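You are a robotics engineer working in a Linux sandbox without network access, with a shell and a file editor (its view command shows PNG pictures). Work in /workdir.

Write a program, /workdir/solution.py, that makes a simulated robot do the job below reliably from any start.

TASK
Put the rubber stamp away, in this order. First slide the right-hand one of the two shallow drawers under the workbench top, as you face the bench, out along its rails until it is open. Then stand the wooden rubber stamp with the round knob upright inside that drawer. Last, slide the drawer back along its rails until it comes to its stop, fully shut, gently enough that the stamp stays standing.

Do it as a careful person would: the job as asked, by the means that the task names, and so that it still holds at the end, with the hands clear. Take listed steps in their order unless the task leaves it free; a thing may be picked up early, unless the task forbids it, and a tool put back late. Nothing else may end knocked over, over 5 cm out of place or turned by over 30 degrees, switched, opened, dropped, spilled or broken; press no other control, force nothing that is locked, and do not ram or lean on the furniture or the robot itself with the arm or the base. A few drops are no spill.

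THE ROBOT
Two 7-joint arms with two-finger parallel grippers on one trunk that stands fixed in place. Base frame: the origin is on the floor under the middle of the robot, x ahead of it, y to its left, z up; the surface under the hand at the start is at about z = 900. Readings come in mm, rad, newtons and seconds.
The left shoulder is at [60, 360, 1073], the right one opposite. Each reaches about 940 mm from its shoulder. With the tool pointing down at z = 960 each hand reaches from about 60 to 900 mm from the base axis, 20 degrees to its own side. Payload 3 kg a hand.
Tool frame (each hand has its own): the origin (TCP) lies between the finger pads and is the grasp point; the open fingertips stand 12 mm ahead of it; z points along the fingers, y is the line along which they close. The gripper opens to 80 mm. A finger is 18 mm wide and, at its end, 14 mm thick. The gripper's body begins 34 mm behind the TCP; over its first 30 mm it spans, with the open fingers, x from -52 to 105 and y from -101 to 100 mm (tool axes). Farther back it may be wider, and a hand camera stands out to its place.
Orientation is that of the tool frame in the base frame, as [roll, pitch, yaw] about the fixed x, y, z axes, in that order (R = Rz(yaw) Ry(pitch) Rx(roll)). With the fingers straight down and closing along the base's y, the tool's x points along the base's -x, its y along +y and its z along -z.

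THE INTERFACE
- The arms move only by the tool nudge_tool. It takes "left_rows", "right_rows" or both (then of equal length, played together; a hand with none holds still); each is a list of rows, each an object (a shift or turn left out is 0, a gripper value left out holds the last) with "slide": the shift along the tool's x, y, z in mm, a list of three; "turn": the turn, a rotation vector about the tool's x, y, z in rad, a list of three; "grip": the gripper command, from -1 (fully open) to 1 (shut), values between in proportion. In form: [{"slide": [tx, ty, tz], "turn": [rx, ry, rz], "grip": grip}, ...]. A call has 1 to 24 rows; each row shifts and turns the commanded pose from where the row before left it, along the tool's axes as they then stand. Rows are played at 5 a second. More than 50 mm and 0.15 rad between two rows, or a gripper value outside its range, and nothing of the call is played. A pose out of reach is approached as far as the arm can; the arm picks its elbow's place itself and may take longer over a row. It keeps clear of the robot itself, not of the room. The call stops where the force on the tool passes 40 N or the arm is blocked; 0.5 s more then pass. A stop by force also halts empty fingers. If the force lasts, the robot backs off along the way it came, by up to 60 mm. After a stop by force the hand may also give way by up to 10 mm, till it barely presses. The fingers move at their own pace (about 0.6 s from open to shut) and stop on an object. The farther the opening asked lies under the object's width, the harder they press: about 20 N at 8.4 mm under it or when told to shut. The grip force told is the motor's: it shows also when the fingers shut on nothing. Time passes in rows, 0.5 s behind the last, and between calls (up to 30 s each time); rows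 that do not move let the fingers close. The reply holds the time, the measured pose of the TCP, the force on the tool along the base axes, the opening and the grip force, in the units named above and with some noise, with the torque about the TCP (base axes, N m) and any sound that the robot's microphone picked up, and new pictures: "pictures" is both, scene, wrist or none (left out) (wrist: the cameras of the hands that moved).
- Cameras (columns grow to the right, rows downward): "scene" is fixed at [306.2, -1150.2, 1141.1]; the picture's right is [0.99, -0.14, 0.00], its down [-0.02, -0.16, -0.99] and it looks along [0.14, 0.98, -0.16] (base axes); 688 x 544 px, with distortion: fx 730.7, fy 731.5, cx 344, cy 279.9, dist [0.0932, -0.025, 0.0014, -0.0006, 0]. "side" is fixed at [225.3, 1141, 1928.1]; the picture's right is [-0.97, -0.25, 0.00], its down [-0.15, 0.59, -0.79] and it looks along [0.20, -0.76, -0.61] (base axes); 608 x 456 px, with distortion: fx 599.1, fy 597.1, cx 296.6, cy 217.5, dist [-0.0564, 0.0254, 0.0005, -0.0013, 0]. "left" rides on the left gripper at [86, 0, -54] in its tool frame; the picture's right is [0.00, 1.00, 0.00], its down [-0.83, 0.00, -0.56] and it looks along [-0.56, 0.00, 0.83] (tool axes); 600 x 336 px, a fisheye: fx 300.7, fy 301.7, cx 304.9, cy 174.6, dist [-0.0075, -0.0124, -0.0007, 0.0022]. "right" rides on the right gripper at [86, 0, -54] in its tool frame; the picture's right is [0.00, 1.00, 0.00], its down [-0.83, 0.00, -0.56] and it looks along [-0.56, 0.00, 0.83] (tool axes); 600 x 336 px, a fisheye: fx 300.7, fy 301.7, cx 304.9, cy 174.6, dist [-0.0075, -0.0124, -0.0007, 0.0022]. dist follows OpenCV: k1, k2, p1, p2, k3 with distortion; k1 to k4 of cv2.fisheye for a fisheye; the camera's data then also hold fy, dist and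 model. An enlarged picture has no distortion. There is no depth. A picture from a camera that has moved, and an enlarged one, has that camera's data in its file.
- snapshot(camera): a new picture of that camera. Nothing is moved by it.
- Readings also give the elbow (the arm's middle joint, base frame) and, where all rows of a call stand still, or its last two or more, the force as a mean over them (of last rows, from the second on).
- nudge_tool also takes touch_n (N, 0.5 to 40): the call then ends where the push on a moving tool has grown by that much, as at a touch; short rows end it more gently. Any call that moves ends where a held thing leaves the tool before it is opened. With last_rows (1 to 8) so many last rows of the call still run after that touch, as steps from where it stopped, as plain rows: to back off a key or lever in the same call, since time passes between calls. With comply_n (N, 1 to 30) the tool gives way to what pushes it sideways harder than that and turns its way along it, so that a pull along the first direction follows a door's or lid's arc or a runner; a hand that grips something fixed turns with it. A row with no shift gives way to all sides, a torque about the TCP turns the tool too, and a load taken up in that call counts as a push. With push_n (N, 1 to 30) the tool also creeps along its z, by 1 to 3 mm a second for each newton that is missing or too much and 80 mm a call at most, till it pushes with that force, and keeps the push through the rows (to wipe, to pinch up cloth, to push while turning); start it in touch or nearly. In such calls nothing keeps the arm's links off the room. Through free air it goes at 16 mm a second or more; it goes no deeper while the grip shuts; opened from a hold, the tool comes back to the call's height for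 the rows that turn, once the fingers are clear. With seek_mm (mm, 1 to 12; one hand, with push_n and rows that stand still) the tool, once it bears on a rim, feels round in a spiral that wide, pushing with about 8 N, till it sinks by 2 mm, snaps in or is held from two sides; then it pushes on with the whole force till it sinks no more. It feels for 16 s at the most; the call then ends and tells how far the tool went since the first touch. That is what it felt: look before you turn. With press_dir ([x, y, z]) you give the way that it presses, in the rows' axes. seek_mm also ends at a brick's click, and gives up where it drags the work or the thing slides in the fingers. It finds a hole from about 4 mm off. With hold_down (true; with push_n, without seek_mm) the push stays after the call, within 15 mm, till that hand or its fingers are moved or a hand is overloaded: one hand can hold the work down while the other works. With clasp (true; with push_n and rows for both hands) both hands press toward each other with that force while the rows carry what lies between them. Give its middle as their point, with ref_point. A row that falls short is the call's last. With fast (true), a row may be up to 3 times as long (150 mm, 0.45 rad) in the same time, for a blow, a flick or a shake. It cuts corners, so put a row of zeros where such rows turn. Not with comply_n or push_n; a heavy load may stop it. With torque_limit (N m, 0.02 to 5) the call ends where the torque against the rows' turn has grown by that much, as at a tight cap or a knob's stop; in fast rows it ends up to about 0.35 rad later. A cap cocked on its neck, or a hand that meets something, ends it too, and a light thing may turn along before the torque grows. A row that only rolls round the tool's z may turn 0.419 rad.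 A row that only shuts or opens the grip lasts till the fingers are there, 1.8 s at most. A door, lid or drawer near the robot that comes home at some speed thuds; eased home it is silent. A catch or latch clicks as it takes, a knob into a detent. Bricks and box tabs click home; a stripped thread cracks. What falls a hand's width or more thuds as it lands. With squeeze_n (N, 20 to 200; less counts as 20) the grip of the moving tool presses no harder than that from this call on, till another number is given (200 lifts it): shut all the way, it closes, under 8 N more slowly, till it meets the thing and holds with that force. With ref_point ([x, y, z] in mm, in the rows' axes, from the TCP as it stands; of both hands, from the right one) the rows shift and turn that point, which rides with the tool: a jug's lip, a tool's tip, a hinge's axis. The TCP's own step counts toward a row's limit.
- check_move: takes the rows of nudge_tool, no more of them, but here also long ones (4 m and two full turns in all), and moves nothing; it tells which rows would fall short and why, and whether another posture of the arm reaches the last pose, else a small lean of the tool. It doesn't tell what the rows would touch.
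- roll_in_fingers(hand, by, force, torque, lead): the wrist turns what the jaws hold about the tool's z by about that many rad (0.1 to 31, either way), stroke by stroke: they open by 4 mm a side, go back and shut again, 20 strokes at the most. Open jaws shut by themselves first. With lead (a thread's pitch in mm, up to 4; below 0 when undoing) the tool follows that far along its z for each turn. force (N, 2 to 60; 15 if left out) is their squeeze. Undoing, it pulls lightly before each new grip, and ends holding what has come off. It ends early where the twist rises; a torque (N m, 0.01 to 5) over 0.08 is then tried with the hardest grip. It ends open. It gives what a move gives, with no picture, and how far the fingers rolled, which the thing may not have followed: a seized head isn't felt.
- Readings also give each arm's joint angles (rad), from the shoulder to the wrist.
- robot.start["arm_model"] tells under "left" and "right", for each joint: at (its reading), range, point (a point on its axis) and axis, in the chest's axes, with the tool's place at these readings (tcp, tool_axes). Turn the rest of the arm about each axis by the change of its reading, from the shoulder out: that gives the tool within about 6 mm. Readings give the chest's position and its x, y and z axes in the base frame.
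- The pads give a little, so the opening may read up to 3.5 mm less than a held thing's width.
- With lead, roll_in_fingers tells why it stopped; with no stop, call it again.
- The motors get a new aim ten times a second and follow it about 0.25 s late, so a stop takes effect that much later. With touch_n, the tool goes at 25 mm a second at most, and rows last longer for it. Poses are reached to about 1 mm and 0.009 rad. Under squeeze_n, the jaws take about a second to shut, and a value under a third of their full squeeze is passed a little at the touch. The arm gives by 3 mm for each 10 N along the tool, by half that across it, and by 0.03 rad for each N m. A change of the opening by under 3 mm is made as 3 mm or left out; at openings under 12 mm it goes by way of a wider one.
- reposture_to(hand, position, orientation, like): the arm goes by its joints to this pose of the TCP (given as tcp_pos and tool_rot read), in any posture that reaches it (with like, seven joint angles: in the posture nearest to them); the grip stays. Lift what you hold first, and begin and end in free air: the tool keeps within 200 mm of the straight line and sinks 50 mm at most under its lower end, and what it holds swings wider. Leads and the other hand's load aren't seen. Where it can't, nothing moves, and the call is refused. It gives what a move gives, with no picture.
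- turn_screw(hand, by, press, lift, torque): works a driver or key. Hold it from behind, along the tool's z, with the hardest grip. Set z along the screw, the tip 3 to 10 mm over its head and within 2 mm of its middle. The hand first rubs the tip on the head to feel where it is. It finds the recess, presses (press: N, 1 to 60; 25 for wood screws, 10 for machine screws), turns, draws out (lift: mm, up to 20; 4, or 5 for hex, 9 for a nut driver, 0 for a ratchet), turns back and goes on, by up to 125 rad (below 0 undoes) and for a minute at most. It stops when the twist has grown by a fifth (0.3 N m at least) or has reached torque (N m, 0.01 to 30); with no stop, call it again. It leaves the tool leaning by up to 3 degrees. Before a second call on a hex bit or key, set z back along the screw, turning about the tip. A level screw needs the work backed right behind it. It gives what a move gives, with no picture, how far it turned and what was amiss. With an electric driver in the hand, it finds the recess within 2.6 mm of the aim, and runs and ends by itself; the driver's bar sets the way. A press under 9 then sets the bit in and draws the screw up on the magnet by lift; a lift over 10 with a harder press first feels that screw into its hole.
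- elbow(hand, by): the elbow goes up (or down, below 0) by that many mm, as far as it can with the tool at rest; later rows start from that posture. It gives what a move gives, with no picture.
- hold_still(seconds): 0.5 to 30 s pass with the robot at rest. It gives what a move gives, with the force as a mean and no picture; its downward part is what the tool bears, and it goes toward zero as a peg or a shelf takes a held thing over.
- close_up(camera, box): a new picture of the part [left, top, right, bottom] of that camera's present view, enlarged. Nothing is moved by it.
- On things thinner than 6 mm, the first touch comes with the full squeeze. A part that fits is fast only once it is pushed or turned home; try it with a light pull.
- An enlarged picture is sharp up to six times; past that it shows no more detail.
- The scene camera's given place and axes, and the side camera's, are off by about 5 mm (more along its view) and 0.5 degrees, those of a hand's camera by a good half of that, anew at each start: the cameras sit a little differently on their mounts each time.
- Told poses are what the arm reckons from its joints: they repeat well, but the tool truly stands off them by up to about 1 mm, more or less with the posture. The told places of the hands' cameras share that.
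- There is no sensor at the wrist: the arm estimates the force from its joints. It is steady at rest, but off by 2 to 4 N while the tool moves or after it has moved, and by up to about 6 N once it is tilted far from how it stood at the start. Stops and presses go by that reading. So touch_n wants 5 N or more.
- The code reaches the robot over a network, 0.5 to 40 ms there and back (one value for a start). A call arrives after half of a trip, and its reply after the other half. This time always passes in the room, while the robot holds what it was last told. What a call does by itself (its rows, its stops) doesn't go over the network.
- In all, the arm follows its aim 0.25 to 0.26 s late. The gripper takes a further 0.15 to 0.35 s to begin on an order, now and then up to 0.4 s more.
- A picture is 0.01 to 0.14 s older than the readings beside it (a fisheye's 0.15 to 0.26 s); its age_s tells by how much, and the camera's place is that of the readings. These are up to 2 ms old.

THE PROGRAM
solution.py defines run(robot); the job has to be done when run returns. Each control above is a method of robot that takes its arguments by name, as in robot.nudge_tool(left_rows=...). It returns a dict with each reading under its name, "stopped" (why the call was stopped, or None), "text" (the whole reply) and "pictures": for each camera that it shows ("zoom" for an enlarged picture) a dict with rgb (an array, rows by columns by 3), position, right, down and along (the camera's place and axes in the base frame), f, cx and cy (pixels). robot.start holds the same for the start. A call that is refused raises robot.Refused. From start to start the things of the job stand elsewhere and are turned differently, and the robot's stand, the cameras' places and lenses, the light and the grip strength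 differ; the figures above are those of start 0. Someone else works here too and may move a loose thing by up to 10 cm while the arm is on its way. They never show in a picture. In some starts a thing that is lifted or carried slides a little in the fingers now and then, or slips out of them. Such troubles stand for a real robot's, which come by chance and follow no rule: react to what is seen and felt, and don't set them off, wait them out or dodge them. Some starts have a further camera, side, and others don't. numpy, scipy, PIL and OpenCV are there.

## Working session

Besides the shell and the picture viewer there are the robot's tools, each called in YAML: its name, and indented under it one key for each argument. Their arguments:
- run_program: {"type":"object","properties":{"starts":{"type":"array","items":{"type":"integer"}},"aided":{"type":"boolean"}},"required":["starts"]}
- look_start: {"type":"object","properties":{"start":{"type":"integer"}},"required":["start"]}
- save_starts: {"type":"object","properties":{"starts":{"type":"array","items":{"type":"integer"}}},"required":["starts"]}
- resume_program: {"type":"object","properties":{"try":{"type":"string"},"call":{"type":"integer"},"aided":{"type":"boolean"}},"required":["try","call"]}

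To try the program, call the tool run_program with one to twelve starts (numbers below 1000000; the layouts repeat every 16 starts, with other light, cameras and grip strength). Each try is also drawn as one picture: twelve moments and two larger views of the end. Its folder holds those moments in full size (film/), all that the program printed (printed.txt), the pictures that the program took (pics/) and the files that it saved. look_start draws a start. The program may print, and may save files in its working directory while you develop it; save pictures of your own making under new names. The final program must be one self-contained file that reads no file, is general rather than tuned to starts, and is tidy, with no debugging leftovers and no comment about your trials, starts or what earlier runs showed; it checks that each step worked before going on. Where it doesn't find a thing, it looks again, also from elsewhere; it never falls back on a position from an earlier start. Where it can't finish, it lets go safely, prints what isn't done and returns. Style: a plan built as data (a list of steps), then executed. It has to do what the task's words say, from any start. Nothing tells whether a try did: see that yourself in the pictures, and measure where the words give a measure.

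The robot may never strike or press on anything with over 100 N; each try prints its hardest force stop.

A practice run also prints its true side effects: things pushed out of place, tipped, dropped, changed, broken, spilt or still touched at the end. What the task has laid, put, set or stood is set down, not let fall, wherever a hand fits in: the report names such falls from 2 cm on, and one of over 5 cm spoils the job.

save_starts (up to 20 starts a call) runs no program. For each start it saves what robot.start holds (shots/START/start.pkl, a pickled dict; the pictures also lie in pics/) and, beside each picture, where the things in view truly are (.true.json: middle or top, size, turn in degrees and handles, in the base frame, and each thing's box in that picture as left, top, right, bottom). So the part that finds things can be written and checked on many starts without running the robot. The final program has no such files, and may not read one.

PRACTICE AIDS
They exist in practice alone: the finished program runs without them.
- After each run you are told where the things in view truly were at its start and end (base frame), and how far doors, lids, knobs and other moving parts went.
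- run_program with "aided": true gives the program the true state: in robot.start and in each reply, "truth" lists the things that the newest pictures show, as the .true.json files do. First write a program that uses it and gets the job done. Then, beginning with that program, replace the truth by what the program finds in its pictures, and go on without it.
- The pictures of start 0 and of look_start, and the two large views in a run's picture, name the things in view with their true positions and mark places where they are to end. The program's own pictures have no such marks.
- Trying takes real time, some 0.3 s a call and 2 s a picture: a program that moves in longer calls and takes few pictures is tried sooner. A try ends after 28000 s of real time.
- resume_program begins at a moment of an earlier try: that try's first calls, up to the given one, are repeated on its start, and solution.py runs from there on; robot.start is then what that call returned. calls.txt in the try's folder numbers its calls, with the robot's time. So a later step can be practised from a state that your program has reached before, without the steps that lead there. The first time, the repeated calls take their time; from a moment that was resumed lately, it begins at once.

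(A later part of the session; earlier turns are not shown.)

View /workdir/runs/030_start409/film.png

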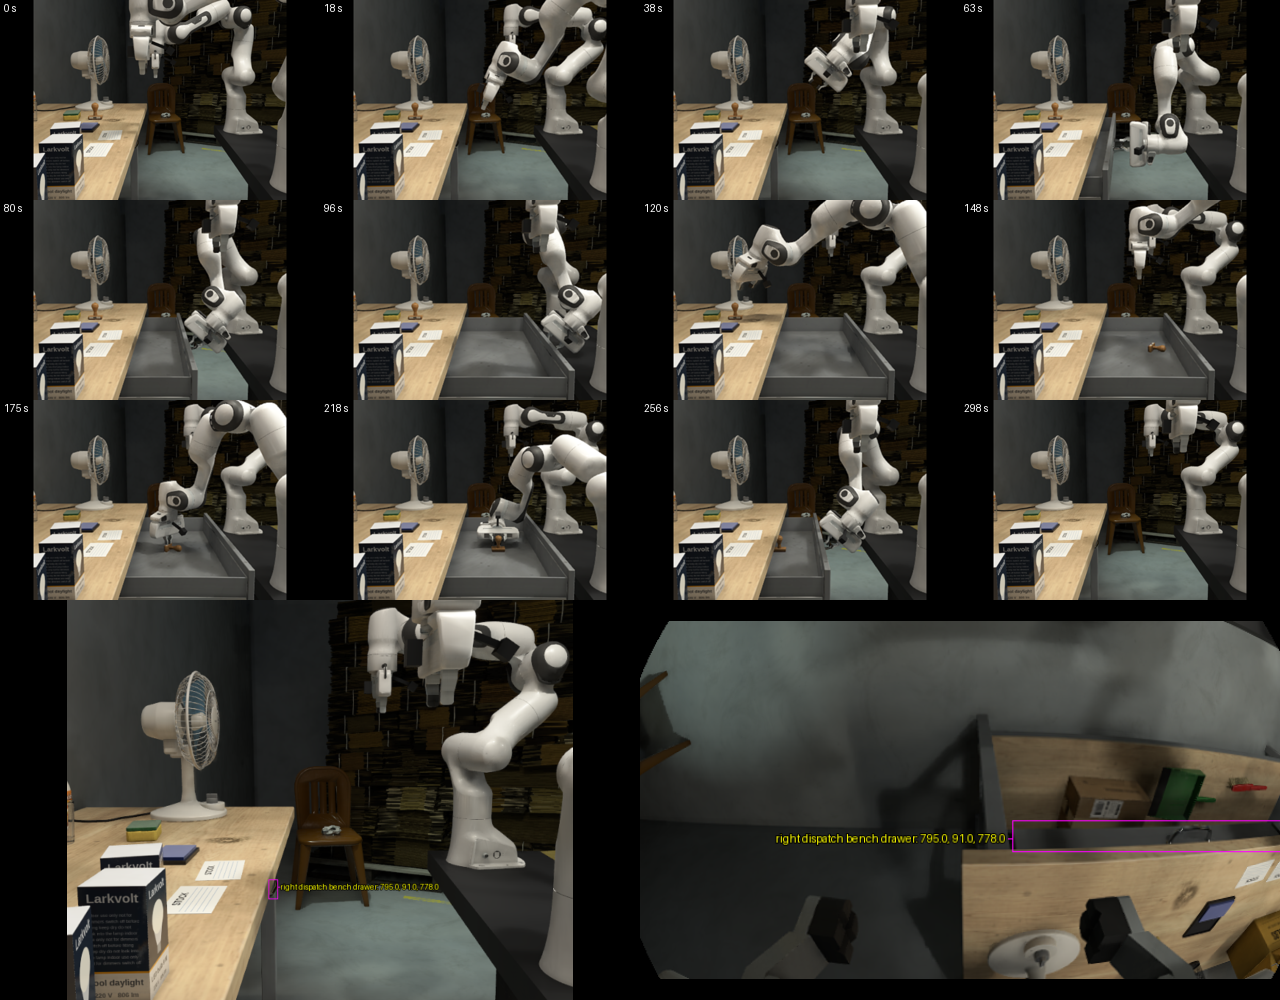

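View /workdir/runs/030_start415/film.png

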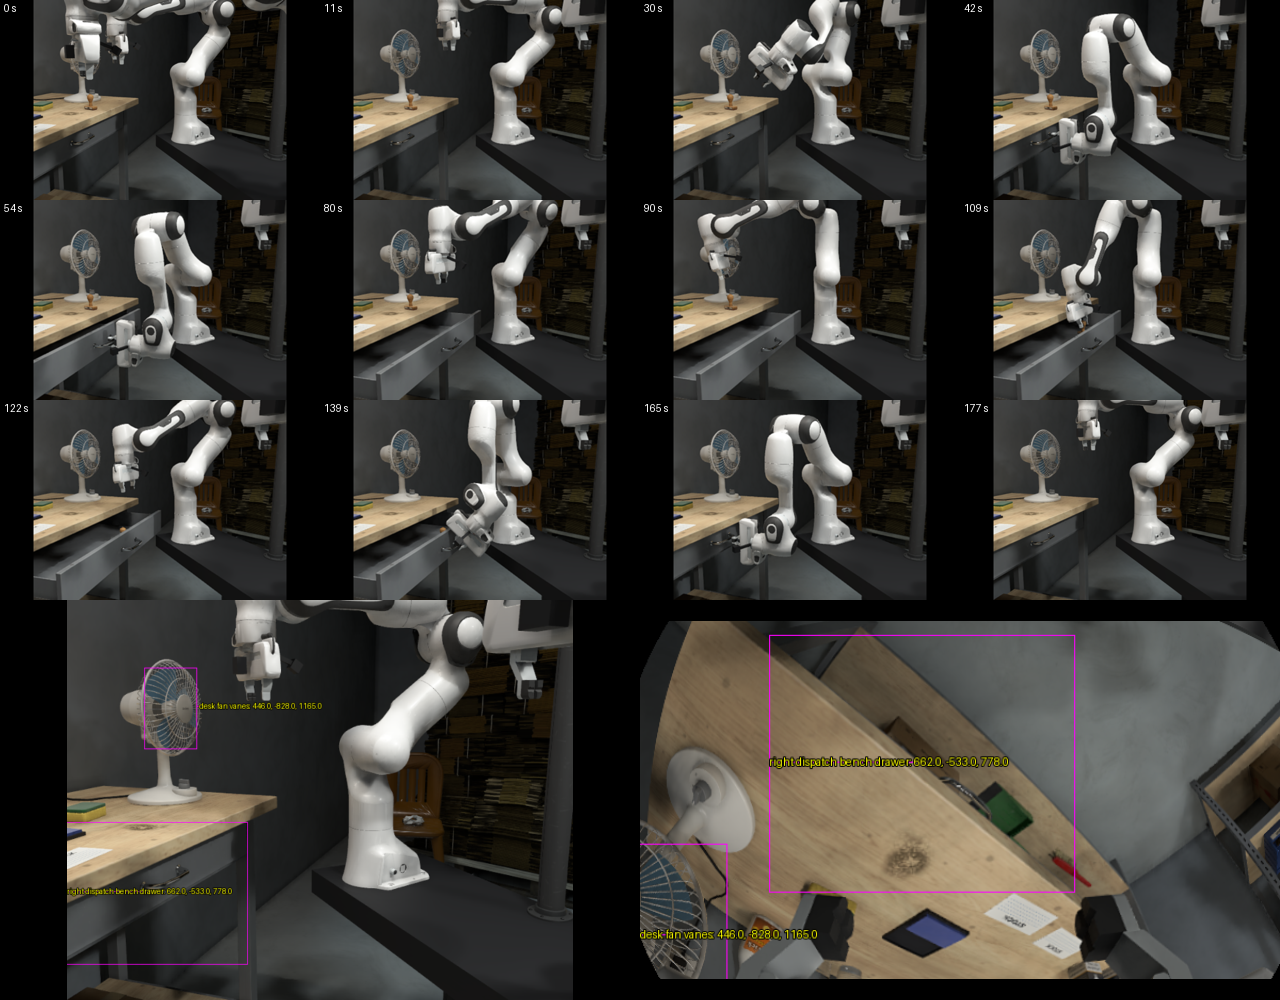

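```bash
cd /workdir && ls runs/030_start409 runs/030_start409/pics runs/030_start409/film; cut -c1-170 runs/030_start409/calls.txt | sed -n 60,150p
```

```text
runs/030_start409:
calls.txt
film
film.png
pics
printed.txt
solution.py

runs/030_start409/film:
00_0s.png
01_18s.png
02_38s.png
03_63s.png
04_80s.png
05_96s.png
06_120s.png
07_148s.png
08_175s.png
09_218s.png
10_256s.png
11_298s.png

runs/030_start409/pics:
000_left.json
000_left.png
000_right.json
000_right.png
000_scene.json
000_scene.png
000_side.json
000_side.png
006_left.json
006_left.png
009_right.json
009_right.png
015_right.json
015_right.png
021_left.json
021_left.png
034_right.json
034_right.png
077_left.json
077_left.png
081_left.json
081_left.png
088_left.json
088_left.png
091_left.json
091_left.png
096_left.json
096_left.png
110_left.json
110_left.png
114_left.json
114_left.png
121_left.json
121_left.png
124_left.json
124_left.png
138_left.json
138_left.png
143_left.json
143_left.png
150_left.json
150_left.png
154_left.json
154_left.png
159_left.json
159_left.png
174_left.json
174_left.png
60 113.7 s check_move
61 115.0 s nudge_tool
62 116.1 s hold_still
63 116.2 s snapshot
64 116.4 s check_move
65 116.4 s check_move
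66 117.7 s nudge_tool
67 119.8 s nudge_tool
68 120.9 s hold_still
69 121.0 s snapshot
70 122.7 s nudge_tool
71 123.8 s hold_still
72 123.8 s snapshot
73 125.4 s nudge_tool
74 130.3 s nudge_tool
75 131.4 s hold_still
76 131.5 s snapshot
77 133.5 s nudge_tool
78 134.8 s nudge_tool
79 138.9 s nudge_tool
80 141.1 s nudge_tool
81 142.8 s nudge_tool
82 144.7 s nudge_tool
83 148.4 s reposture_to
84 149.5 s nudge_tool
85 149.5 s check_move
86 150.8 s nudge_tool
87 151.9 s hold_still
88 152.0 s snapshot
89 152.2 s check_move
90 153.7 s nudge_tool
91 154.8 s hold_still
92 154.8 s snapshot
93 155.1 s check_move
94 155.2 s check_move
95 156.9 s nudge_tool
96 158.6 s nudge_tool
97 159.7 s hold_still
98 159.8 s snapshot
99 161.3 s nudge_tool
100 162.5 s hold_still
101 162.5 s snapshot
102 164.8 s nudge_tool
103 165.5 s nudge_tool
104 170.5 s nudge_tool
105 175.0 s nudge_tool
106 175.9 s nudge_tool
107 178.0 s nudge_tool
108 179.8 s reposture_to
109 181.6 s nudge_tool
110 181.6 s check_move
111 182.7 s nudge_tool
112 183.8 s hold_still
113 183.9 s snapshot
114 184.1 s check_move
115 185.8 s nudge_tool
116 187.0 s hold_still
117 187.0 s snapshot
118 188.3 s nudge_tool
119 188.3 s check_move
120 188.4 s check_move
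121 189.8 s nudge_tool
122 191.8 s nudge_tool
123 192.9 s hold_still
124 192.9 s snapshot
125 194.6 s nudge_tool
126 195.7 s hold_still
127 195.7 s snapshot
128 198.1 s nudge_tool
129 198.9 s nudge_tool
130 203.8 s nudge_tool
131 204.9 s hold_still
132 205.0 s snapshot
133 207.1 s nudge_tool
134 209.2 s nudge_tool
135 212.8 s nudge_tool
136 213.5 s nudge_tool
137 218.0 s nudge_tool
138 219.7 s nudge_tool
139 221.7 s nudge_tool
140 224.2 s reposture_to
141 225.3 s nudge_tool
142 225.3 s check_move
143 226.6 s nudge_tool
144 227.8 s hold_still
145 227.8 s snapshot
146 230.5 s nudge_tool
147 234.2 s nudge_tool
148 236.7 s nudge_tool
149 242.7 s reposture_to
150 243.8 s nudge_tool
```

run_program:
  starts: [5008,5025,5042,5059,5076,5093,5110,5127,5144,5161,5178,5195]
  aided: false

```text
start 5008: the program ran to its end; ended at 217 s after 118 calls; force stops 0; side effects: none; picture: runs/031_start5008/film.png
truly, at the start (base frame, mm): right dispatch bench drawer middle [795.0, -9.0, 778.0], slid to 0.0 (shut 0.0, open 415.0); rubber stamp middle [799.0, 105.0, 939.0], turned -138.0 degrees; stock card middle [688.0, 200.0, 900.0], turned -85.0 degrees; stock card middle [698.0, 360.0, 900.0], turned -90.0 degrees; desk fan speed dial middle [823.0, -370.0, 947.0], turned to 0.0 degrees (shut 0.0, open 120.0); desk fan vanes middle [851.0, -370.0, 1165.0], turned to 0.0 degrees (shut 0.0, open 180.0); boxed bulb middle [728.0, 520.0, 957.0], turned -77.0 degrees; desk fan middle [893.0, -370.0, 1099.0], turned -90.0 degrees; sponge middle [918.0, -80.0, 916.0]
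truly, at the end (base frame, mm): right dispatch bench drawer middle [795.0, -9.0, 778.0], slid to 0.0 (shut 0.0, open 415.0); rubber stamp middle [844.0, 106.0, 786.0], turned -118.0 degrees
truly, parts that move: right dispatch bench drawer slides from 0 (shut) to 415 (open) mm: 0 at the start, 0 to 415 on the way, 0 at the end; desk fan speed dial turns from 0 (shut) to 120 (open) degrees: 0 at the start, 0 to 0 on the way, 0 at the end; desk fan vanes turns from 0 (shut) to 180 (open) degrees: 0 at the start, 0 to 0 on the way, 0 at the end; ink pad lid turns from 0 (shut) to 180 (open) degrees: 180 at the start, 180 to 180 on the way, 180 at the end; right open carton flap turns from 0 (shut) to 150 (open) degrees: 118 at the start, 118 to 118 on the way, 118 at the end; spray bottle trigger turns from 0 (shut) to 20 (open) degrees: -0 at the start, -0 to -0 on the way, -0 at the end
The stamp stands in the drawer and the drawer is shut.

start 5025: the program ran to its end; ended at 233 s after 120 calls; force stops 0; side effects: none; picture: runs/031_start5025/film.png
truly, at the start (base frame, mm): right dispatch bench drawer middle [795.0, 91.0, 778.0], slid to 0.0 (shut 0.0, open 415.0); rubber stamp middle [703.0, 91.0, 939.0], turned -91.0 degrees; stock card middle [688.0, 300.0, 900.0], turned -85.0 degrees; stock card middle [698.0, 460.0, 900.0], turned -90.0 degrees; boxed bulb middle [728.0, 620.0, 957.0], turned -77.0 degrees; ink pad middle [790.0, 210.0, 907.0], turned -90.0 degrees; ink pad lid middle [862.0, 210.0, 902.0], turned to 180.0 degrees (shut 0.0, open 180.0); desk fan vanes middle [851.0, -270.0, 1165.0], turned to 0.0 degrees (shut 0.0, open 180.0); boxed bulb middle [698.0, 730.0, 957.0], turned -90.0 degrees
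truly, at the end (base frame, mm): right dispatch bench drawer middle [795.0, 91.0, 778.0], slid to -0.0 (shut 0.0, open 415.0); rubber stamp middle [844.0, 83.0, 786.0], turned -105.0 degrees
truly, parts that move: right dispatch bench drawer slides from 0 (shut) to 415 (open) mm: 0 at the start, 0 to 415 on the way, -0 at the end; ink pad lid turns from 0 (shut) to 180 (open) degrees: 180 at the start, 180 to 180 on the way, 180 at the end; desk fan vanes turns from 0 (shut) to 180 (open) degrees: 0 at the start, 0 to 0 on the way, 0 at the end; desk fan speed dial turns from 0 (shut) to 120 (open) degrees: 0 at the start, 0 to 0 on the way, 0 at the end
The stamp stands in the drawer and the drawer is shut.

start 5042: the program ran to its end; ended at 248 s after 147 calls; force stops 0; side effects: none; picture: runs/031_start5042/film.png
truly, at the start (base frame, mm): right dispatch bench drawer middle [795.0, 41.0, 778.0], slid to 0.0 (shut 0.0, open 415.0); rubber stamp middle [660.0, 70.0, 939.0], turned 54.0 degrees; desk fan vanes middle [851.0, -320.0, 1165.0], turned to 0.0 degrees (shut 0.0, open 180.0); stock card middle [688.0, 250.0, 900.0], turned -85.0 degrees; desk fan speed dial middle [823.0, -320.0, 947.0], turned to 0.0 degrees (shut 0.0, open 120.0); desk fan middle [893.0, -320.0, 1099.0], turned -90.0 degrees; stock card middle [698.0, 410.0, 900.0], turned -90.0 degrees; sponge middle [918.0, -30.0, 916.0]
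truly, at the end (base frame, mm): right dispatch bench drawer middle [795.0, 41.0, 778.0], slid to 0.0 (shut 0.0, open 415.0); rubber stamp middle [854.0, 22.0, 786.0], turned 179.0 degrees
truly, parts that move: right dispatch bench drawer slides from 0 (shut) to 415 (open) mm: 0 at the start, 0 to 415 on the way, 0 at the end; desk fan vanes turns from 0 (shut) to 180 (open) degrees: 0 at the start, 0 to 0 on the way, 0 at the end; desk fan speed dial turns from 0 (shut) to 120 (open) degrees: 0 at the start, 0 to 0 on the way, 0 at the end; ink pad lid turns from 0 (shut) to 180 (open) degrees: 180 at the start, 180 to 180 on the way, 180 at the end
Could not move the stamp: the held thing left the tool.
The stamp stands in the drawer and the drawer is shut.

start 5059: the program ran to its end; ended at 229 s after 120 calls; force stops 0; side effects: none; picture: runs/031_start5059/film.png
truly, at the start (base frame, mm): right dispatch bench drawer middle [845.0, 91.0, 778.0], slid to 0.0 (shut 0.0, open 415.0); rubber stamp middle [673.0, 169.0, 939.0], turned -167.0 degrees; stock card middle [748.0, 460.0, 900.0], turned -90.0 degrees; stock card middle [738.0, 300.0, 900.0], turned -85.0 degrees; boxed bulb middle [778.0, 620.0, 957.0], turned -77.0 degrees; desk fan vanes middle [901.0, -270.0, 1165.0], turned to 0.0 degrees (shut 0.0, open 180.0); boxed bulb middle [748.0, 730.0, 957.0], turned -90.0 degrees; desk fan speed dial middle [873.0, -270.0, 947.0], turned to 0.0 degrees (shut 0.0, open 120.0)
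truly, at the end (base frame, mm): right dispatch bench drawer middle [845.0, 91.0, 778.0], slid to -0.0 (shut 0.0, open 415.0); rubber stamp middle [894.0, 164.0, 786.0], turned -174.0 degrees
truly, parts that move: right dispatch bench drawer slides from 0 (shut) to 415 (open) mm: 0 at the start, 0 to 415 on the way, -0 at the end; desk fan vanes turns from 0 (shut) to 180 (open) degrees: 0 at the start, 0 to 0 on the way, 0 at the end; desk fan speed dial turns from 0 (shut) to 120 (open) degrees: 0 at the start, 0 to 0 on the way, 0 at the end; ink pad lid turns from 0 (shut) to 180 (open) degrees: 180 at the start, 180 to 180 on the way, 180 at the end
The stamp stands in the drawer and the drawer is shut.

start 5076: the program ran to its end; ended at 227 s after 120 calls; force stops 0; side effects: none; picture: runs/031_start5076/film.png
truly, at the start (base frame, mm): right dispatch bench drawer middle [845.0, 91.0, 778.0], slid to 0.0 (shut 0.0, open 415.0); rubber stamp middle [846.0, 276.0, 939.0], turned -33.0 degrees; desk fan vanes middle [901.0, -270.0, 1165.0], turned to 0.0 degrees (shut 0.0, open 180.0); stock card middle [748.0, 460.0, 900.0], turned -90.0 degrees; stock card middle [738.0, 300.0, 900.0], turned -85.0 degrees; desk fan speed dial middle [873.0, -270.0, 947.0], turned to 0.0 degrees (shut 0.0, open 120.0); sponge middle [968.0, 20.0, 916.0]
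truly, at the end (base frame, mm): right dispatch bench drawer middle [845.0, 91.0, 778.0], slid to 0.0 (shut 0.0, open 415.0); rubber stamp middle [894.0, 243.0, 786.0], turned 17.0 degrees
truly, parts that move: right dispatch bench drawer slides from 0 (shut) to 415 (open) mm: 0 at the start, 0 to 415 on the way, 0 at the end; desk fan vanes turns from 0 (shut) to 180 (open) degrees: 0 at the start, 0 to 0 on the way, 0 at the end; desk fan speed dial turns from 0 (shut) to 120 (open) degrees: 0 at the start, 0 to 0 on the way, 0 at the end; ink pad lid turns from 0 (shut) to 180 (open) degrees: 180 at the start, 180 to 180 on the way, 180 at the end; right open carton flap turns from 0 (shut) to 150 (open) degrees: 118 at the start, 118 to 118 on the way, 118 at the end; front open carton flap turns from 0 (shut) to 150 (open) degrees: 135 at the start, 135 to 135 on the way, 135 at the end
The stamp stands in the drawer and the drawer is shut.

start 5093: the program ran to its end; ended at 339 s after 200 calls; force stops 0; side effects: none; picture: runs/031_start5093/film.png
truly, at the start (base frame, mm): right dispatch bench drawer middle [845.0, 91.0, 778.0], slid to 0.0 (shut 0.0, open 415.0); rubber stamp middle [725.0, 88.0, 939.0], turned 86.0 degrees; desk fan vanes middle [901.0, -270.0, 1165.0], turned to 0.0 degrees (shut 0.0, open 180.0); desk fan speed dial middle [873.0, -270.0, 947.0], turned to 0.0 degrees (shut 0.0, open 120.0); stock card middle [748.0, 460.0, 900.0], turned -90.0 degrees; stock card middle [738.0, 300.0, 900.0], turned -85.0 degrees; desk fan middle [943.0, -270.0, 1099.0], turned -90.0 degrees; boxed bulb middle [778.0, 620.0, 957.0], turned -77.0 degrees; boxed bulb middle [748.0, 730.0, 957.0], turned -90.0 degrees
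truly, at the end (base frame, mm): right dispatch bench drawer middle [845.0, 91.0, 778.0], slid to 0.0 (shut 0.0, open 415.0); rubber stamp middle [893.0, -57.0, 786.0], turned 104.0 degrees
truly, parts that move: right dispatch bench drawer slides from 0 (shut) to 415 (open) mm: 0 at the start, 0 to 415 on the way, 0 at the end; desk fan vanes turns from 0 (shut) to 180 (open) degrees: 0 at the start, 0 to 0 on the way, 0 at the end; desk fan speed dial turns from 0 (shut) to 120 (open) degrees: 0 at the start, 0 to 0 on the way, 0 at the end; ink pad lid turns from 0 (shut) to 180 (open) degrees: 180 at the start, 180 to 180 on the way, 180 at the end
Could not move the stamp: the held thing left the tool.
Could not bring the hand to the stamp: the stamp is not as it seemed from farther off.
Could not see the stamp standing in the drawer: it does not stand there yet.
The stamp stands in the drawer and the drawer is shut.

start 5110: the program ran to its end; ended at 220 s after 117 calls; force stops 0; side effects: none; picture: runs/031_start5110/film.png
truly, at the start (base frame, mm): right dispatch bench drawer middle [745.0, 141.0, 778.0], slid to 0.0 (shut 0.0, open 415.0); rubber stamp middle [704.0, 122.0, 939.0], turned -122.0 degrees; desk fan vanes middle [801.0, -220.0, 1165.0], turned to 0.0 degrees (shut 0.0, open 180.0); desk fan speed dial middle [773.0, -220.0, 947.0], turned to 0.0 degrees (shut 0.0, open 120.0); desk fan middle [843.0, -220.0, 1099.0], turned -90.0 degrees; stock card middle [638.0, 350.0, 900.0], turned -85.0 degrees; stock card middle [648.0, 510.0, 900.0], turned -90.0 degrees; sponge middle [868.0, 70.0, 916.0]; boxed bulb middle [678.0, 670.0, 957.0], turned -77.0 degrees; ink pad middle [832.0, 210.0, 907.0], turned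 -90.0 degrees; desk fan cord middle [1092.0, -157.0, 934.0]; ink pad lid middle [904.0, 210.0, 902.0], turned to 180.0 degrees (shut 0.0, open 180.0); spray bottle middle [1098.0, 20.0, 1035.0], turned -100.0 degrees
truly, at the end (base frame, mm): right dispatch bench drawer middle [745.0, 141.0, 778.0], slid to 0.0 (shut 0.0, open 415.0); rubber stamp middle [793.0, 118.0, 786.0], turned -139.0 degrees; stock card middle [638.0, 350.0, 900.0], turned -85.0 degrees; stock card middle [648.0, 510.0, 900.0], turned -90.0 degrees
truly, parts that move: right dispatch bench drawer slides from 0 (shut) to 415 (open) mm: 0 at the start, 0 to 415 on the way, 0 at the end; desk fan vanes turns from 0 (shut) to 180 (open) degrees: 0 at the start, 0 to 0 on the way, 0 at the end; desk fan speed dial turns from 0 (shut) to 120 (open) degrees: 0 at the start, 0 to 0 on the way, 0 at the end; ink pad lid turns from 0 (shut) to 180 (open) degrees: 180 at the start, 180 to 180 on the way, 180 at the end; spray bottle trigger turns from 0 (shut) to 20 (open) degrees: -0 at the start, -0 to -0 on the way, -0 at the end
The stamp stands in the drawer and the drawer is shut.

start 5127: the program ran to its end; ended at 216 s after 119 calls; force stops 0; side effects: none; picture: runs/031_start5127/film.png
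truly, at the start (base frame, mm): right dispatch bench drawer middle [845.0, 91.0, 778.0], slid to 0.0 (shut 0.0, open 415.0); rubber stamp middle [698.0, -8.0, 939.0], turned -38.0 degrees; stock card middle [738.0, 300.0, 900.0], turned -85.0 degrees; stock card middle [748.0, 460.0, 900.0], turned -90.0 degrees; boxed bulb middle [778.0, 620.0, 957.0], turned -77.0 degrees; desk fan vanes middle [901.0, -270.0, 1165.0], turned to 0.0 degrees (shut 0.0, open 180.0); desk fan speed dial middle [873.0, -270.0, 947.0], turned to 0.0 degrees (shut 0.0, open 120.0); ink pad middle [932.0, 163.0, 907.0], turned -90.0 degrees; desk fan middle [943.0, -270.0, 1099.0], turned -90.0 degrees
truly, at the end (base frame, mm): right dispatch bench drawer middle [845.0, 91.0, 778.0], slid to 0.0 (shut 0.0, open 415.0); rubber stamp middle [897.0, -7.0, 786.0], turned -27.0 degrees
truly, parts that move: right dispatch bench drawer slides from 0 (shut) to 415 (open) mm: 0 at the start, 0 to 415 on the way, 0 at the end; desk fan vanes turns from 0 (shut) to 180 (open) degrees: 0 at the start, 0 to 0 on the way, 0 at the end; desk fan speed dial turns from 0 (shut) to 120 (open) degrees: 0 at the start, 0 to 0 on the way, 0 at the end; ink pad lid turns from 0 (shut) to 180 (open) degrees: 180 at the start, 180 to 180 on the way, 180 at the end
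The stamp stands in the drawer and the drawer is shut.

start 5144: the program ran to its end; ended at 228 s after 125 calls; force stops 0; side effects: none; picture: runs/031_start5144/film.png
truly, at the start (base frame, mm): right dispatch bench drawer middle [745.0, 141.0, 778.0], slid to 0.0 (shut 0.0, open 415.0); rubber stamp middle [867.0, 366.0, 939.0], turned -29.0 degrees; desk fan vanes middle [801.0, -220.0, 1165.0], turned to 0.0 degrees (shut 0.0, open 180.0); desk fan speed dial middle [773.0, -220.0, 947.0], turned to 0.0 degrees (shut 0.0, open 120.0); sponge middle [868.0, 70.0, 916.0]; stock card middle [638.0, 350.0, 900.0], turned -85.0 degrees; desk fan middle [843.0, -220.0, 1099.0], turned -90.0 degrees; stock card middle [648.0, 510.0, 900.0], turned -90.0 degrees
truly, at the end (base frame, mm): right dispatch bench drawer middle [745.0, 141.0, 778.0], slid to 0.0 (shut 0.0, open 415.0); rubber stamp middle [794.0, 288.0, 786.0], turned 17.0 degrees; stock card middle [638.0, 350.0, 900.0], turned -85.0 degrees; stock card middle [648.0, 510.0, 900.0], turned -90.0 degrees
truly, parts that move: right dispatch bench drawer slides from 0 (shut) to 415 (open) mm: 0 at the start, 0 to 415 on the way, 0 at the end; desk fan vanes turns from 0 (shut) to 180 (open) degrees: 0 at the start, 0 to 0 on the way, 0 at the end; desk fan speed dial turns from 0 (shut) to 120 (open) degrees: 0 at the start, 0 to 0 on the way, 0 at the end; right open carton flap turns from 0 (shut) to 150 (open) degrees: 118 at the start, 118 to 118 on the way, 118 at the end; ink pad lid turns from 0 (shut) to 180 (open) degrees: 180 at the start, 180 to 180 on the way, 180 at the end; front open carton flap turns from 0 (shut) to 150 (open) degrees: 135 at the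 start, 135 to 135 on the way, 135 at the end; rear open carton flap turns from 0 (shut) to 150 (open) degrees: 100 at the start, 100 to 100 on the way, 100 at the end
The stamp stands in the drawer and the drawer is shut.

start 5161: the program ran to its end; ended at 227 s after 119 calls; force stops 0; side effects: none; picture: runs/031_start5161/film.png
truly, at the start (base frame, mm): right dispatch bench drawer middle [795.0, 91.0, 778.0], slid to 0.0 (shut 0.0, open 415.0); rubber stamp middle [809.0, 33.0, 939.0], turned -177.0 degrees; desk fan vanes middle [851.0, -270.0, 1165.0], turned to 0.0 degrees (shut 0.0, open 180.0); stock card middle [688.0, 300.0, 900.0], turned -85.0 degrees; desk fan speed dial middle [823.0, -270.0, 947.0], turned to 0.0 degrees (shut 0.0, open 120.0); desk fan middle [893.0, -270.0, 1099.0], turned -90.0 degrees; stock card middle [698.0, 460.0, 900.0], turned -90.0 degrees; ink pad middle [798.0, 210.0, 907.0], turned -90.0 degrees; sponge middle [918.0, 20.0, 916.0]; ink pad lid middle [870.0, 210.0, 902.0], turned to 180.0 degrees (shut 0.0, open 180.0); boxed bulb middle [728.0, 620.0, 957.0], turned -77.0 degrees
truly, at the end (base frame, mm): right dispatch bench drawer middle [795.0, 91.0, 778.0], slid to 0.0 (shut 0.0, open 415.0); rubber stamp middle [843.0, 31.0, 786.0], turned 118.0 degrees
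truly, parts that move: right dispatch bench drawer slides from 0 (shut) to 415 (open) mm: 0 at the start, 0 to 415 on the way, 0 at the end; desk fan vanes turns from 0 (shut) to 180 (open) degrees: 0 at the start, 0 to 0 on the way, 0 at the end; desk fan speed dial turns from 0 (shut) to 120 (open) degrees: 0 at the start, 0 to 0 on the way, 0 at the end; ink pad lid turns from 0 (shut) to 180 (open) degrees: 180 at the start, 180 to 180 on the way, 180 at the end; spray bottle trigger turns from 0 (shut) to 20 (open) degrees: -0 at the start, -0 to -0 on the way, -0 at the end
The stamp stands in the drawer and the drawer is shut.

start 5178: the program ran to its end; ended at 217 s after 115 calls; force stops 0; side effects: none; picture: runs/031_start5178/film.png
truly, at the start (base frame, mm): right dispatch bench drawer middle [795.0, 41.0, 778.0], slid to 0.0 (shut 0.0, open 415.0); rubber stamp middle [716.0, 8.0, 939.0], turned 46.0 degrees; stock card middle [688.0, 250.0, 900.0], turned -85.0 degrees; stock card middle [698.0, 410.0, 900.0], turned -90.0 degrees; desk fan vanes middle [851.0, -320.0, 1165.0], turned to 0.0 degrees (shut 0.0, open 180.0); desk fan speed dial middle [823.0, -320.0, 947.0], turned to 0.0 degrees (shut 0.0, open 120.0); boxed bulb middle [728.0, 570.0, 957.0], turned -77.0 degrees; desk fan middle [893.0, -320.0, 1099.0], turned -90.0 degrees; ink pad middle [830.0, 160.0, 907.0], turned -90.0 degrees; sponge middle [918.0, -30.0, 916.0]; boxed bulb middle [698.0, 680.0, 957.0], turned -90.0 degrees; ink pad lid middle [902.0, 160.0, 902.0], turned to 180.0 degrees (shut 0.0, open 180.0); front open carton flap middle [903.0, 600.0, 1078.0], turned to 135.0 degrees (shut 0.0, open 150.0)
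truly, at the end (base frame, mm): right dispatch bench drawer middle [795.0, 41.0, 778.0], slid to -0.0 (shut 0.0, open 415.0); rubber stamp middle [844.0, 8.0, 786.0], turned 30.0 degrees
truly, parts that move: right dispatch bench drawer slides from 0 (shut) to 415 (open) mm: 0 at the start, 0 to 415 on the way, -0 at the end; desk fan vanes turns from 0 (shut) to 180 (open) degrees: 0 at the start, 0 to 0 on the way, 0 at the end; desk fan speed dial turns from 0 (shut) to 120 (open) degrees: 0 at the start, 0 to 0 on the way, 0 at the end; ink pad lid turns from 0 (shut) to 180 (open) degrees: 180 at the start, 180 to 180 on the way, 180 at the end; front open carton flap turns from 0 (shut) to 150 (open) degrees: 135 at the start, 135 to 135 on the way, 135 at the end
The stamp stands in the drawer and the drawer is shut.

start 5195: the program ran to its end; ended at 226 s after 118 calls; force stops 0; side effects: none; picture: runs/031_start5195/film.png
truly, at the start (base frame, mm): right dispatch bench drawer middle [845.0, 41.0, 778.0], slid to 0.0 (shut 0.0, open 415.0); rubber stamp middle [795.0, -70.0, 939.0], turned -35.0 degrees; desk fan vanes middle [901.0, -320.0, 1165.0], turned to 0.0 degrees (shut 0.0, open 180.0); stock card middle [738.0, 250.0, 900.0], turned -85.0 degrees; desk fan speed dial middle [873.0, -320.0, 947.0], turned to 0.0 degrees (shut 0.0, open 120.0); desk fan middle [943.0, -320.0, 1099.0], turned -90.0 degrees; ink pad middle [841.0, 160.0, 907.0], turned -90.0 degrees; stock card middle [748.0, 410.0, 900.0], turned -90.0 degrees; ink pad lid middle [913.0, 160.0, 902.0], turned to 180.0 degrees (shut 0.0, open 180.0)
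truly, at the end (base frame, mm): right dispatch bench drawer middle [845.0, 41.0, 778.0], slid to 0.0 (shut 0.0, open 415.0); rubber stamp middle [893.0, -70.0, 786.0], turned 34.0 degrees
truly, parts that move: right dispatch bench drawer slides from 0 (shut) to 415 (open) mm: 0 at the start, 0 to 415 on the way, 0 at the end; desk fan vanes turns from 0 (shut) to 180 (open) degrees: 0 at the start, 0 to 0 on the way, 0 at the end; desk fan speed dial turns from 0 (shut) to 120 (open) degrees: 0 at the start, 0 to 0 on the way, 0 at the end; ink pad lid turns from 0 (shut) to 180 (open) degrees: 180 at the start, 180 to 180 on the way, 180 at the end; spray bottle trigger turns from 0 (shut) to 20 (open) degrees: -0 at the start, -0 to -0 on the way, -0 at the end
The stamp stands in the drawer and the drawer is shut.
```

run_program:
  starts: [5212,5229,5246,5263]
  aided: false

```text
start 5212: the program ran to its end; ended at 198 s after 109 calls; force stops 0; side effects: none; picture: runs/032_start5212/film.png
truly, at the start (base frame, mm): right dispatch bench drawer middle [895.0, -9.0, 778.0], slid to 0.0 (shut 0.0, open 415.0); rubber stamp middle [757.0, -24.0, 939.0], turned -129.0 degrees; stock card middle [788.0, 200.0, 900.0], turned -85.0 degrees; stock card middle [798.0, 360.0, 900.0], turned -90.0 degrees; boxed bulb middle [828.0, 520.0, 957.0], turned -77.0 degrees; ink pad middle [982.0, 77.0, 907.0], turned -90.0 degrees
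truly, at the end (base frame, mm): right dispatch bench drawer middle [895.0, -9.0, 778.0], slid to 0.0 (shut 0.0, open 415.0); rubber stamp middle [945.0, -26.0, 786.0], turned -155.0 degrees
truly, parts that move: right dispatch bench drawer slides from 0 (shut) to 415 (open) mm: 0 at the start, 0 to 415 on the way, 0 at the end; ink pad lid turns from 0 (shut) to 180 (open) degrees: 180 at the start, 180 to 180 on the way, 180 at the end; desk fan speed dial turns from 0 (shut) to 120 (open) degrees: 0 at the start, 0 to 0 on the way, 0 at the end; desk fan vanes turns from 0 (shut) to 180 (open) degrees: 0 at the start, 0 to 0 on the way, 0 at the end
The stamp stands in the drawer and the drawer is shut.

start 5229: the program ran to its end; ended at 233 s after 123 calls; force stops 0; side effects: none; picture: runs/032_start5229/film.png
truly, at the start (base frame, mm): right dispatch bench drawer middle [845.0, 41.0, 778.0], slid to 0.0 (shut 0.0, open 415.0); rubber stamp middle [917.0, 277.0, 939.0], turned -76.0 degrees; stock card middle [748.0, 410.0, 900.0], turned -90.0 degrees; stock card middle [738.0, 250.0, 900.0], turned -85.0 degrees; boxed bulb middle [778.0, 570.0, 957.0], turned -77.0 degrees; desk fan vanes middle [901.0, -320.0, 1165.0], turned to 0.0 degrees (shut 0.0, open 180.0); boxed bulb middle [748.0, 680.0, 957.0], turned -90.0 degrees; desk fan speed dial middle [873.0, -320.0, 947.0], turned to 0.0 degrees (shut 0.0, open 120.0); sponge middle [968.0, -30.0, 916.0]; desk fan middle [943.0, -320.0, 1099.0], turned -90.0 degrees
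truly, at the end (base frame, mm): right dispatch bench drawer middle [845.0, 41.0, 778.0], slid to 0.0 (shut 0.0, open 415.0); rubber stamp middle [900.0, 197.0, 786.0], turned -25.0 degrees
truly, parts that move: right dispatch bench drawer slides from 0 (shut) to 415 (open) mm: 0 at the start, 0 to 415 on the way, 0 at the end; desk fan vanes turns from 0 (shut) to 180 (open) degrees: 0 at the start, 0 to 0 on the way, 0 at the end; desk fan speed dial turns from 0 (shut) to 120 (open) degrees: 0 at the start, 0 to 0 on the way, 0 at the end; ink pad lid turns from 0 (shut) to 180 (open) degrees: 180 at the start, 180 to 180 on the way, 180 at the end; front open carton flap turns from 0 (shut) to 150 (open) degrees: 135 at the start, 135 to 135 on the way, 135 at the end; right open carton flap turns from 0 (shut) to 150 (open) degrees: 118 at the start, 118 to 118 on the way, 118 at the end
The stamp stands in the drawer and the drawer is shut.

start 5246: the program ran to its end; ended at 237 s after 125 calls; force stops 0; side effects: none; picture: runs/032_start5246/film.png
truly, at the start (base frame, mm): right dispatch bench drawer middle [845.0, 91.0, 778.0], slid to 0.0 (shut 0.0, open 415.0); rubber stamp middle [864.0, 83.0, 939.0], turned 128.0 degrees; desk fan vanes middle [901.0, -270.0, 1165.0], turned to 0.0 degrees (shut 0.0, open 180.0); desk fan speed dial middle [873.0, -270.0, 947.0], turned to 0.0 degrees (shut 0.0, open 120.0); desk fan middle [943.0, -270.0, 1099.0], turned -90.0 degrees; stock card middle [738.0, 300.0, 900.0], turned -85.0 degrees; stock card middle [748.0, 460.0, 900.0], turned -90.0 degrees; sponge middle [968.0, 20.0, 916.0]; boxed bulb middle [778.0, 620.0, 957.0], turned -77.0 degrees
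truly, at the end (base frame, mm): right dispatch bench drawer middle [845.0, 91.0, 778.0], slid to 0.0 (shut 0.0, open 415.0); rubber stamp middle [891.0, 77.0, 786.0], turned 55.0 degrees
truly, parts that move: right dispatch bench drawer slides from 0 (shut) to 415 (open) mm: 0 at the start, 0 to 415 on the way, 0 at the end; desk fan vanes turns from 0 (shut) to 180 (open) degrees: 0 at the start, 0 to 0 on the way, 0 at the end; desk fan speed dial turns from 0 (shut) to 120 (open) degrees: 0 at the start, 0 to 0 on the way, 0 at the end; ink pad lid turns from 0 (shut) to 180 (open) degrees: 180 at the start, 180 to 180 on the way, 180 at the end; spray bottle trigger turns from 0 (shut) to 20 (open) degrees: -0 at the start, -0 to -0 on the way, -0 at the end
Could not slide the drawer open: the drawer does not open far enough.
The stamp stands in the drawer and the drawer is shut.

start 5263: the program ran to its end; ended at 179 s after 109 calls; force stops 0; side effects: none; picture: runs/032_start5263/film.png
truly, at the start (base frame, mm): right dispatch bench drawer middle [662.0, -533.0, 778.0], slid to 0.0 (shut 0.0, open 415.0); rubber stamp middle [486.0, -561.0, 939.0], turned 122.0 degrees; desk fan vanes middle [446.0, -828.0, 1165.0], turned to 0.0 degrees (shut 0.0, open 180.0); stock card middle [734.0, -310.0, 900.0], turned -130.0 degrees; desk fan speed dial middle [426.0, -808.0, 947.0], turned to 0.0 degrees (shut 0.0, open 120.0); desk fan middle [476.0, -858.0, 1099.0], turned -135.0 degrees; stock card middle [854.0, -204.0, 900.0], turned -135.0 degrees; sponge middle [699.0, -670.0, 916.0]; ink pad middle [769.0, -472.0, 907.0], turned -135.0 degrees
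truly, at the end (base frame, mm): right dispatch bench drawer middle [662.0, -533.0, 778.0], slid to 0.0 (shut 0.0, open 415.0); rubber stamp middle [533.0, -603.0, 786.0], turned 102.0 degrees; desk fan vanes middle [446.0, -828.0, 1165.0], turned to 0.0 degrees (shut 0.0, open 180.0)
truly, parts that move: right dispatch bench drawer slides from 0 (shut) to 415 (open) mm: 0 at the start, 0 to 236.7 on the way, 0 at the end; desk fan vanes turns from 0 (shut) to 180 (open) degrees: 0 at the start, 0 to 0 on the way, 0 at the end; desk fan speed dial turns from 0 (shut) to 120 (open) degrees: 0 at the start, 0 to 0 on the way, 0 at the end; ink pad lid turns from 0 (shut) to 180 (open) degrees: 180 at the start, 180 to 180 on the way, 180 at the end
The stamp stands in the drawer and the drawer is shut.
```

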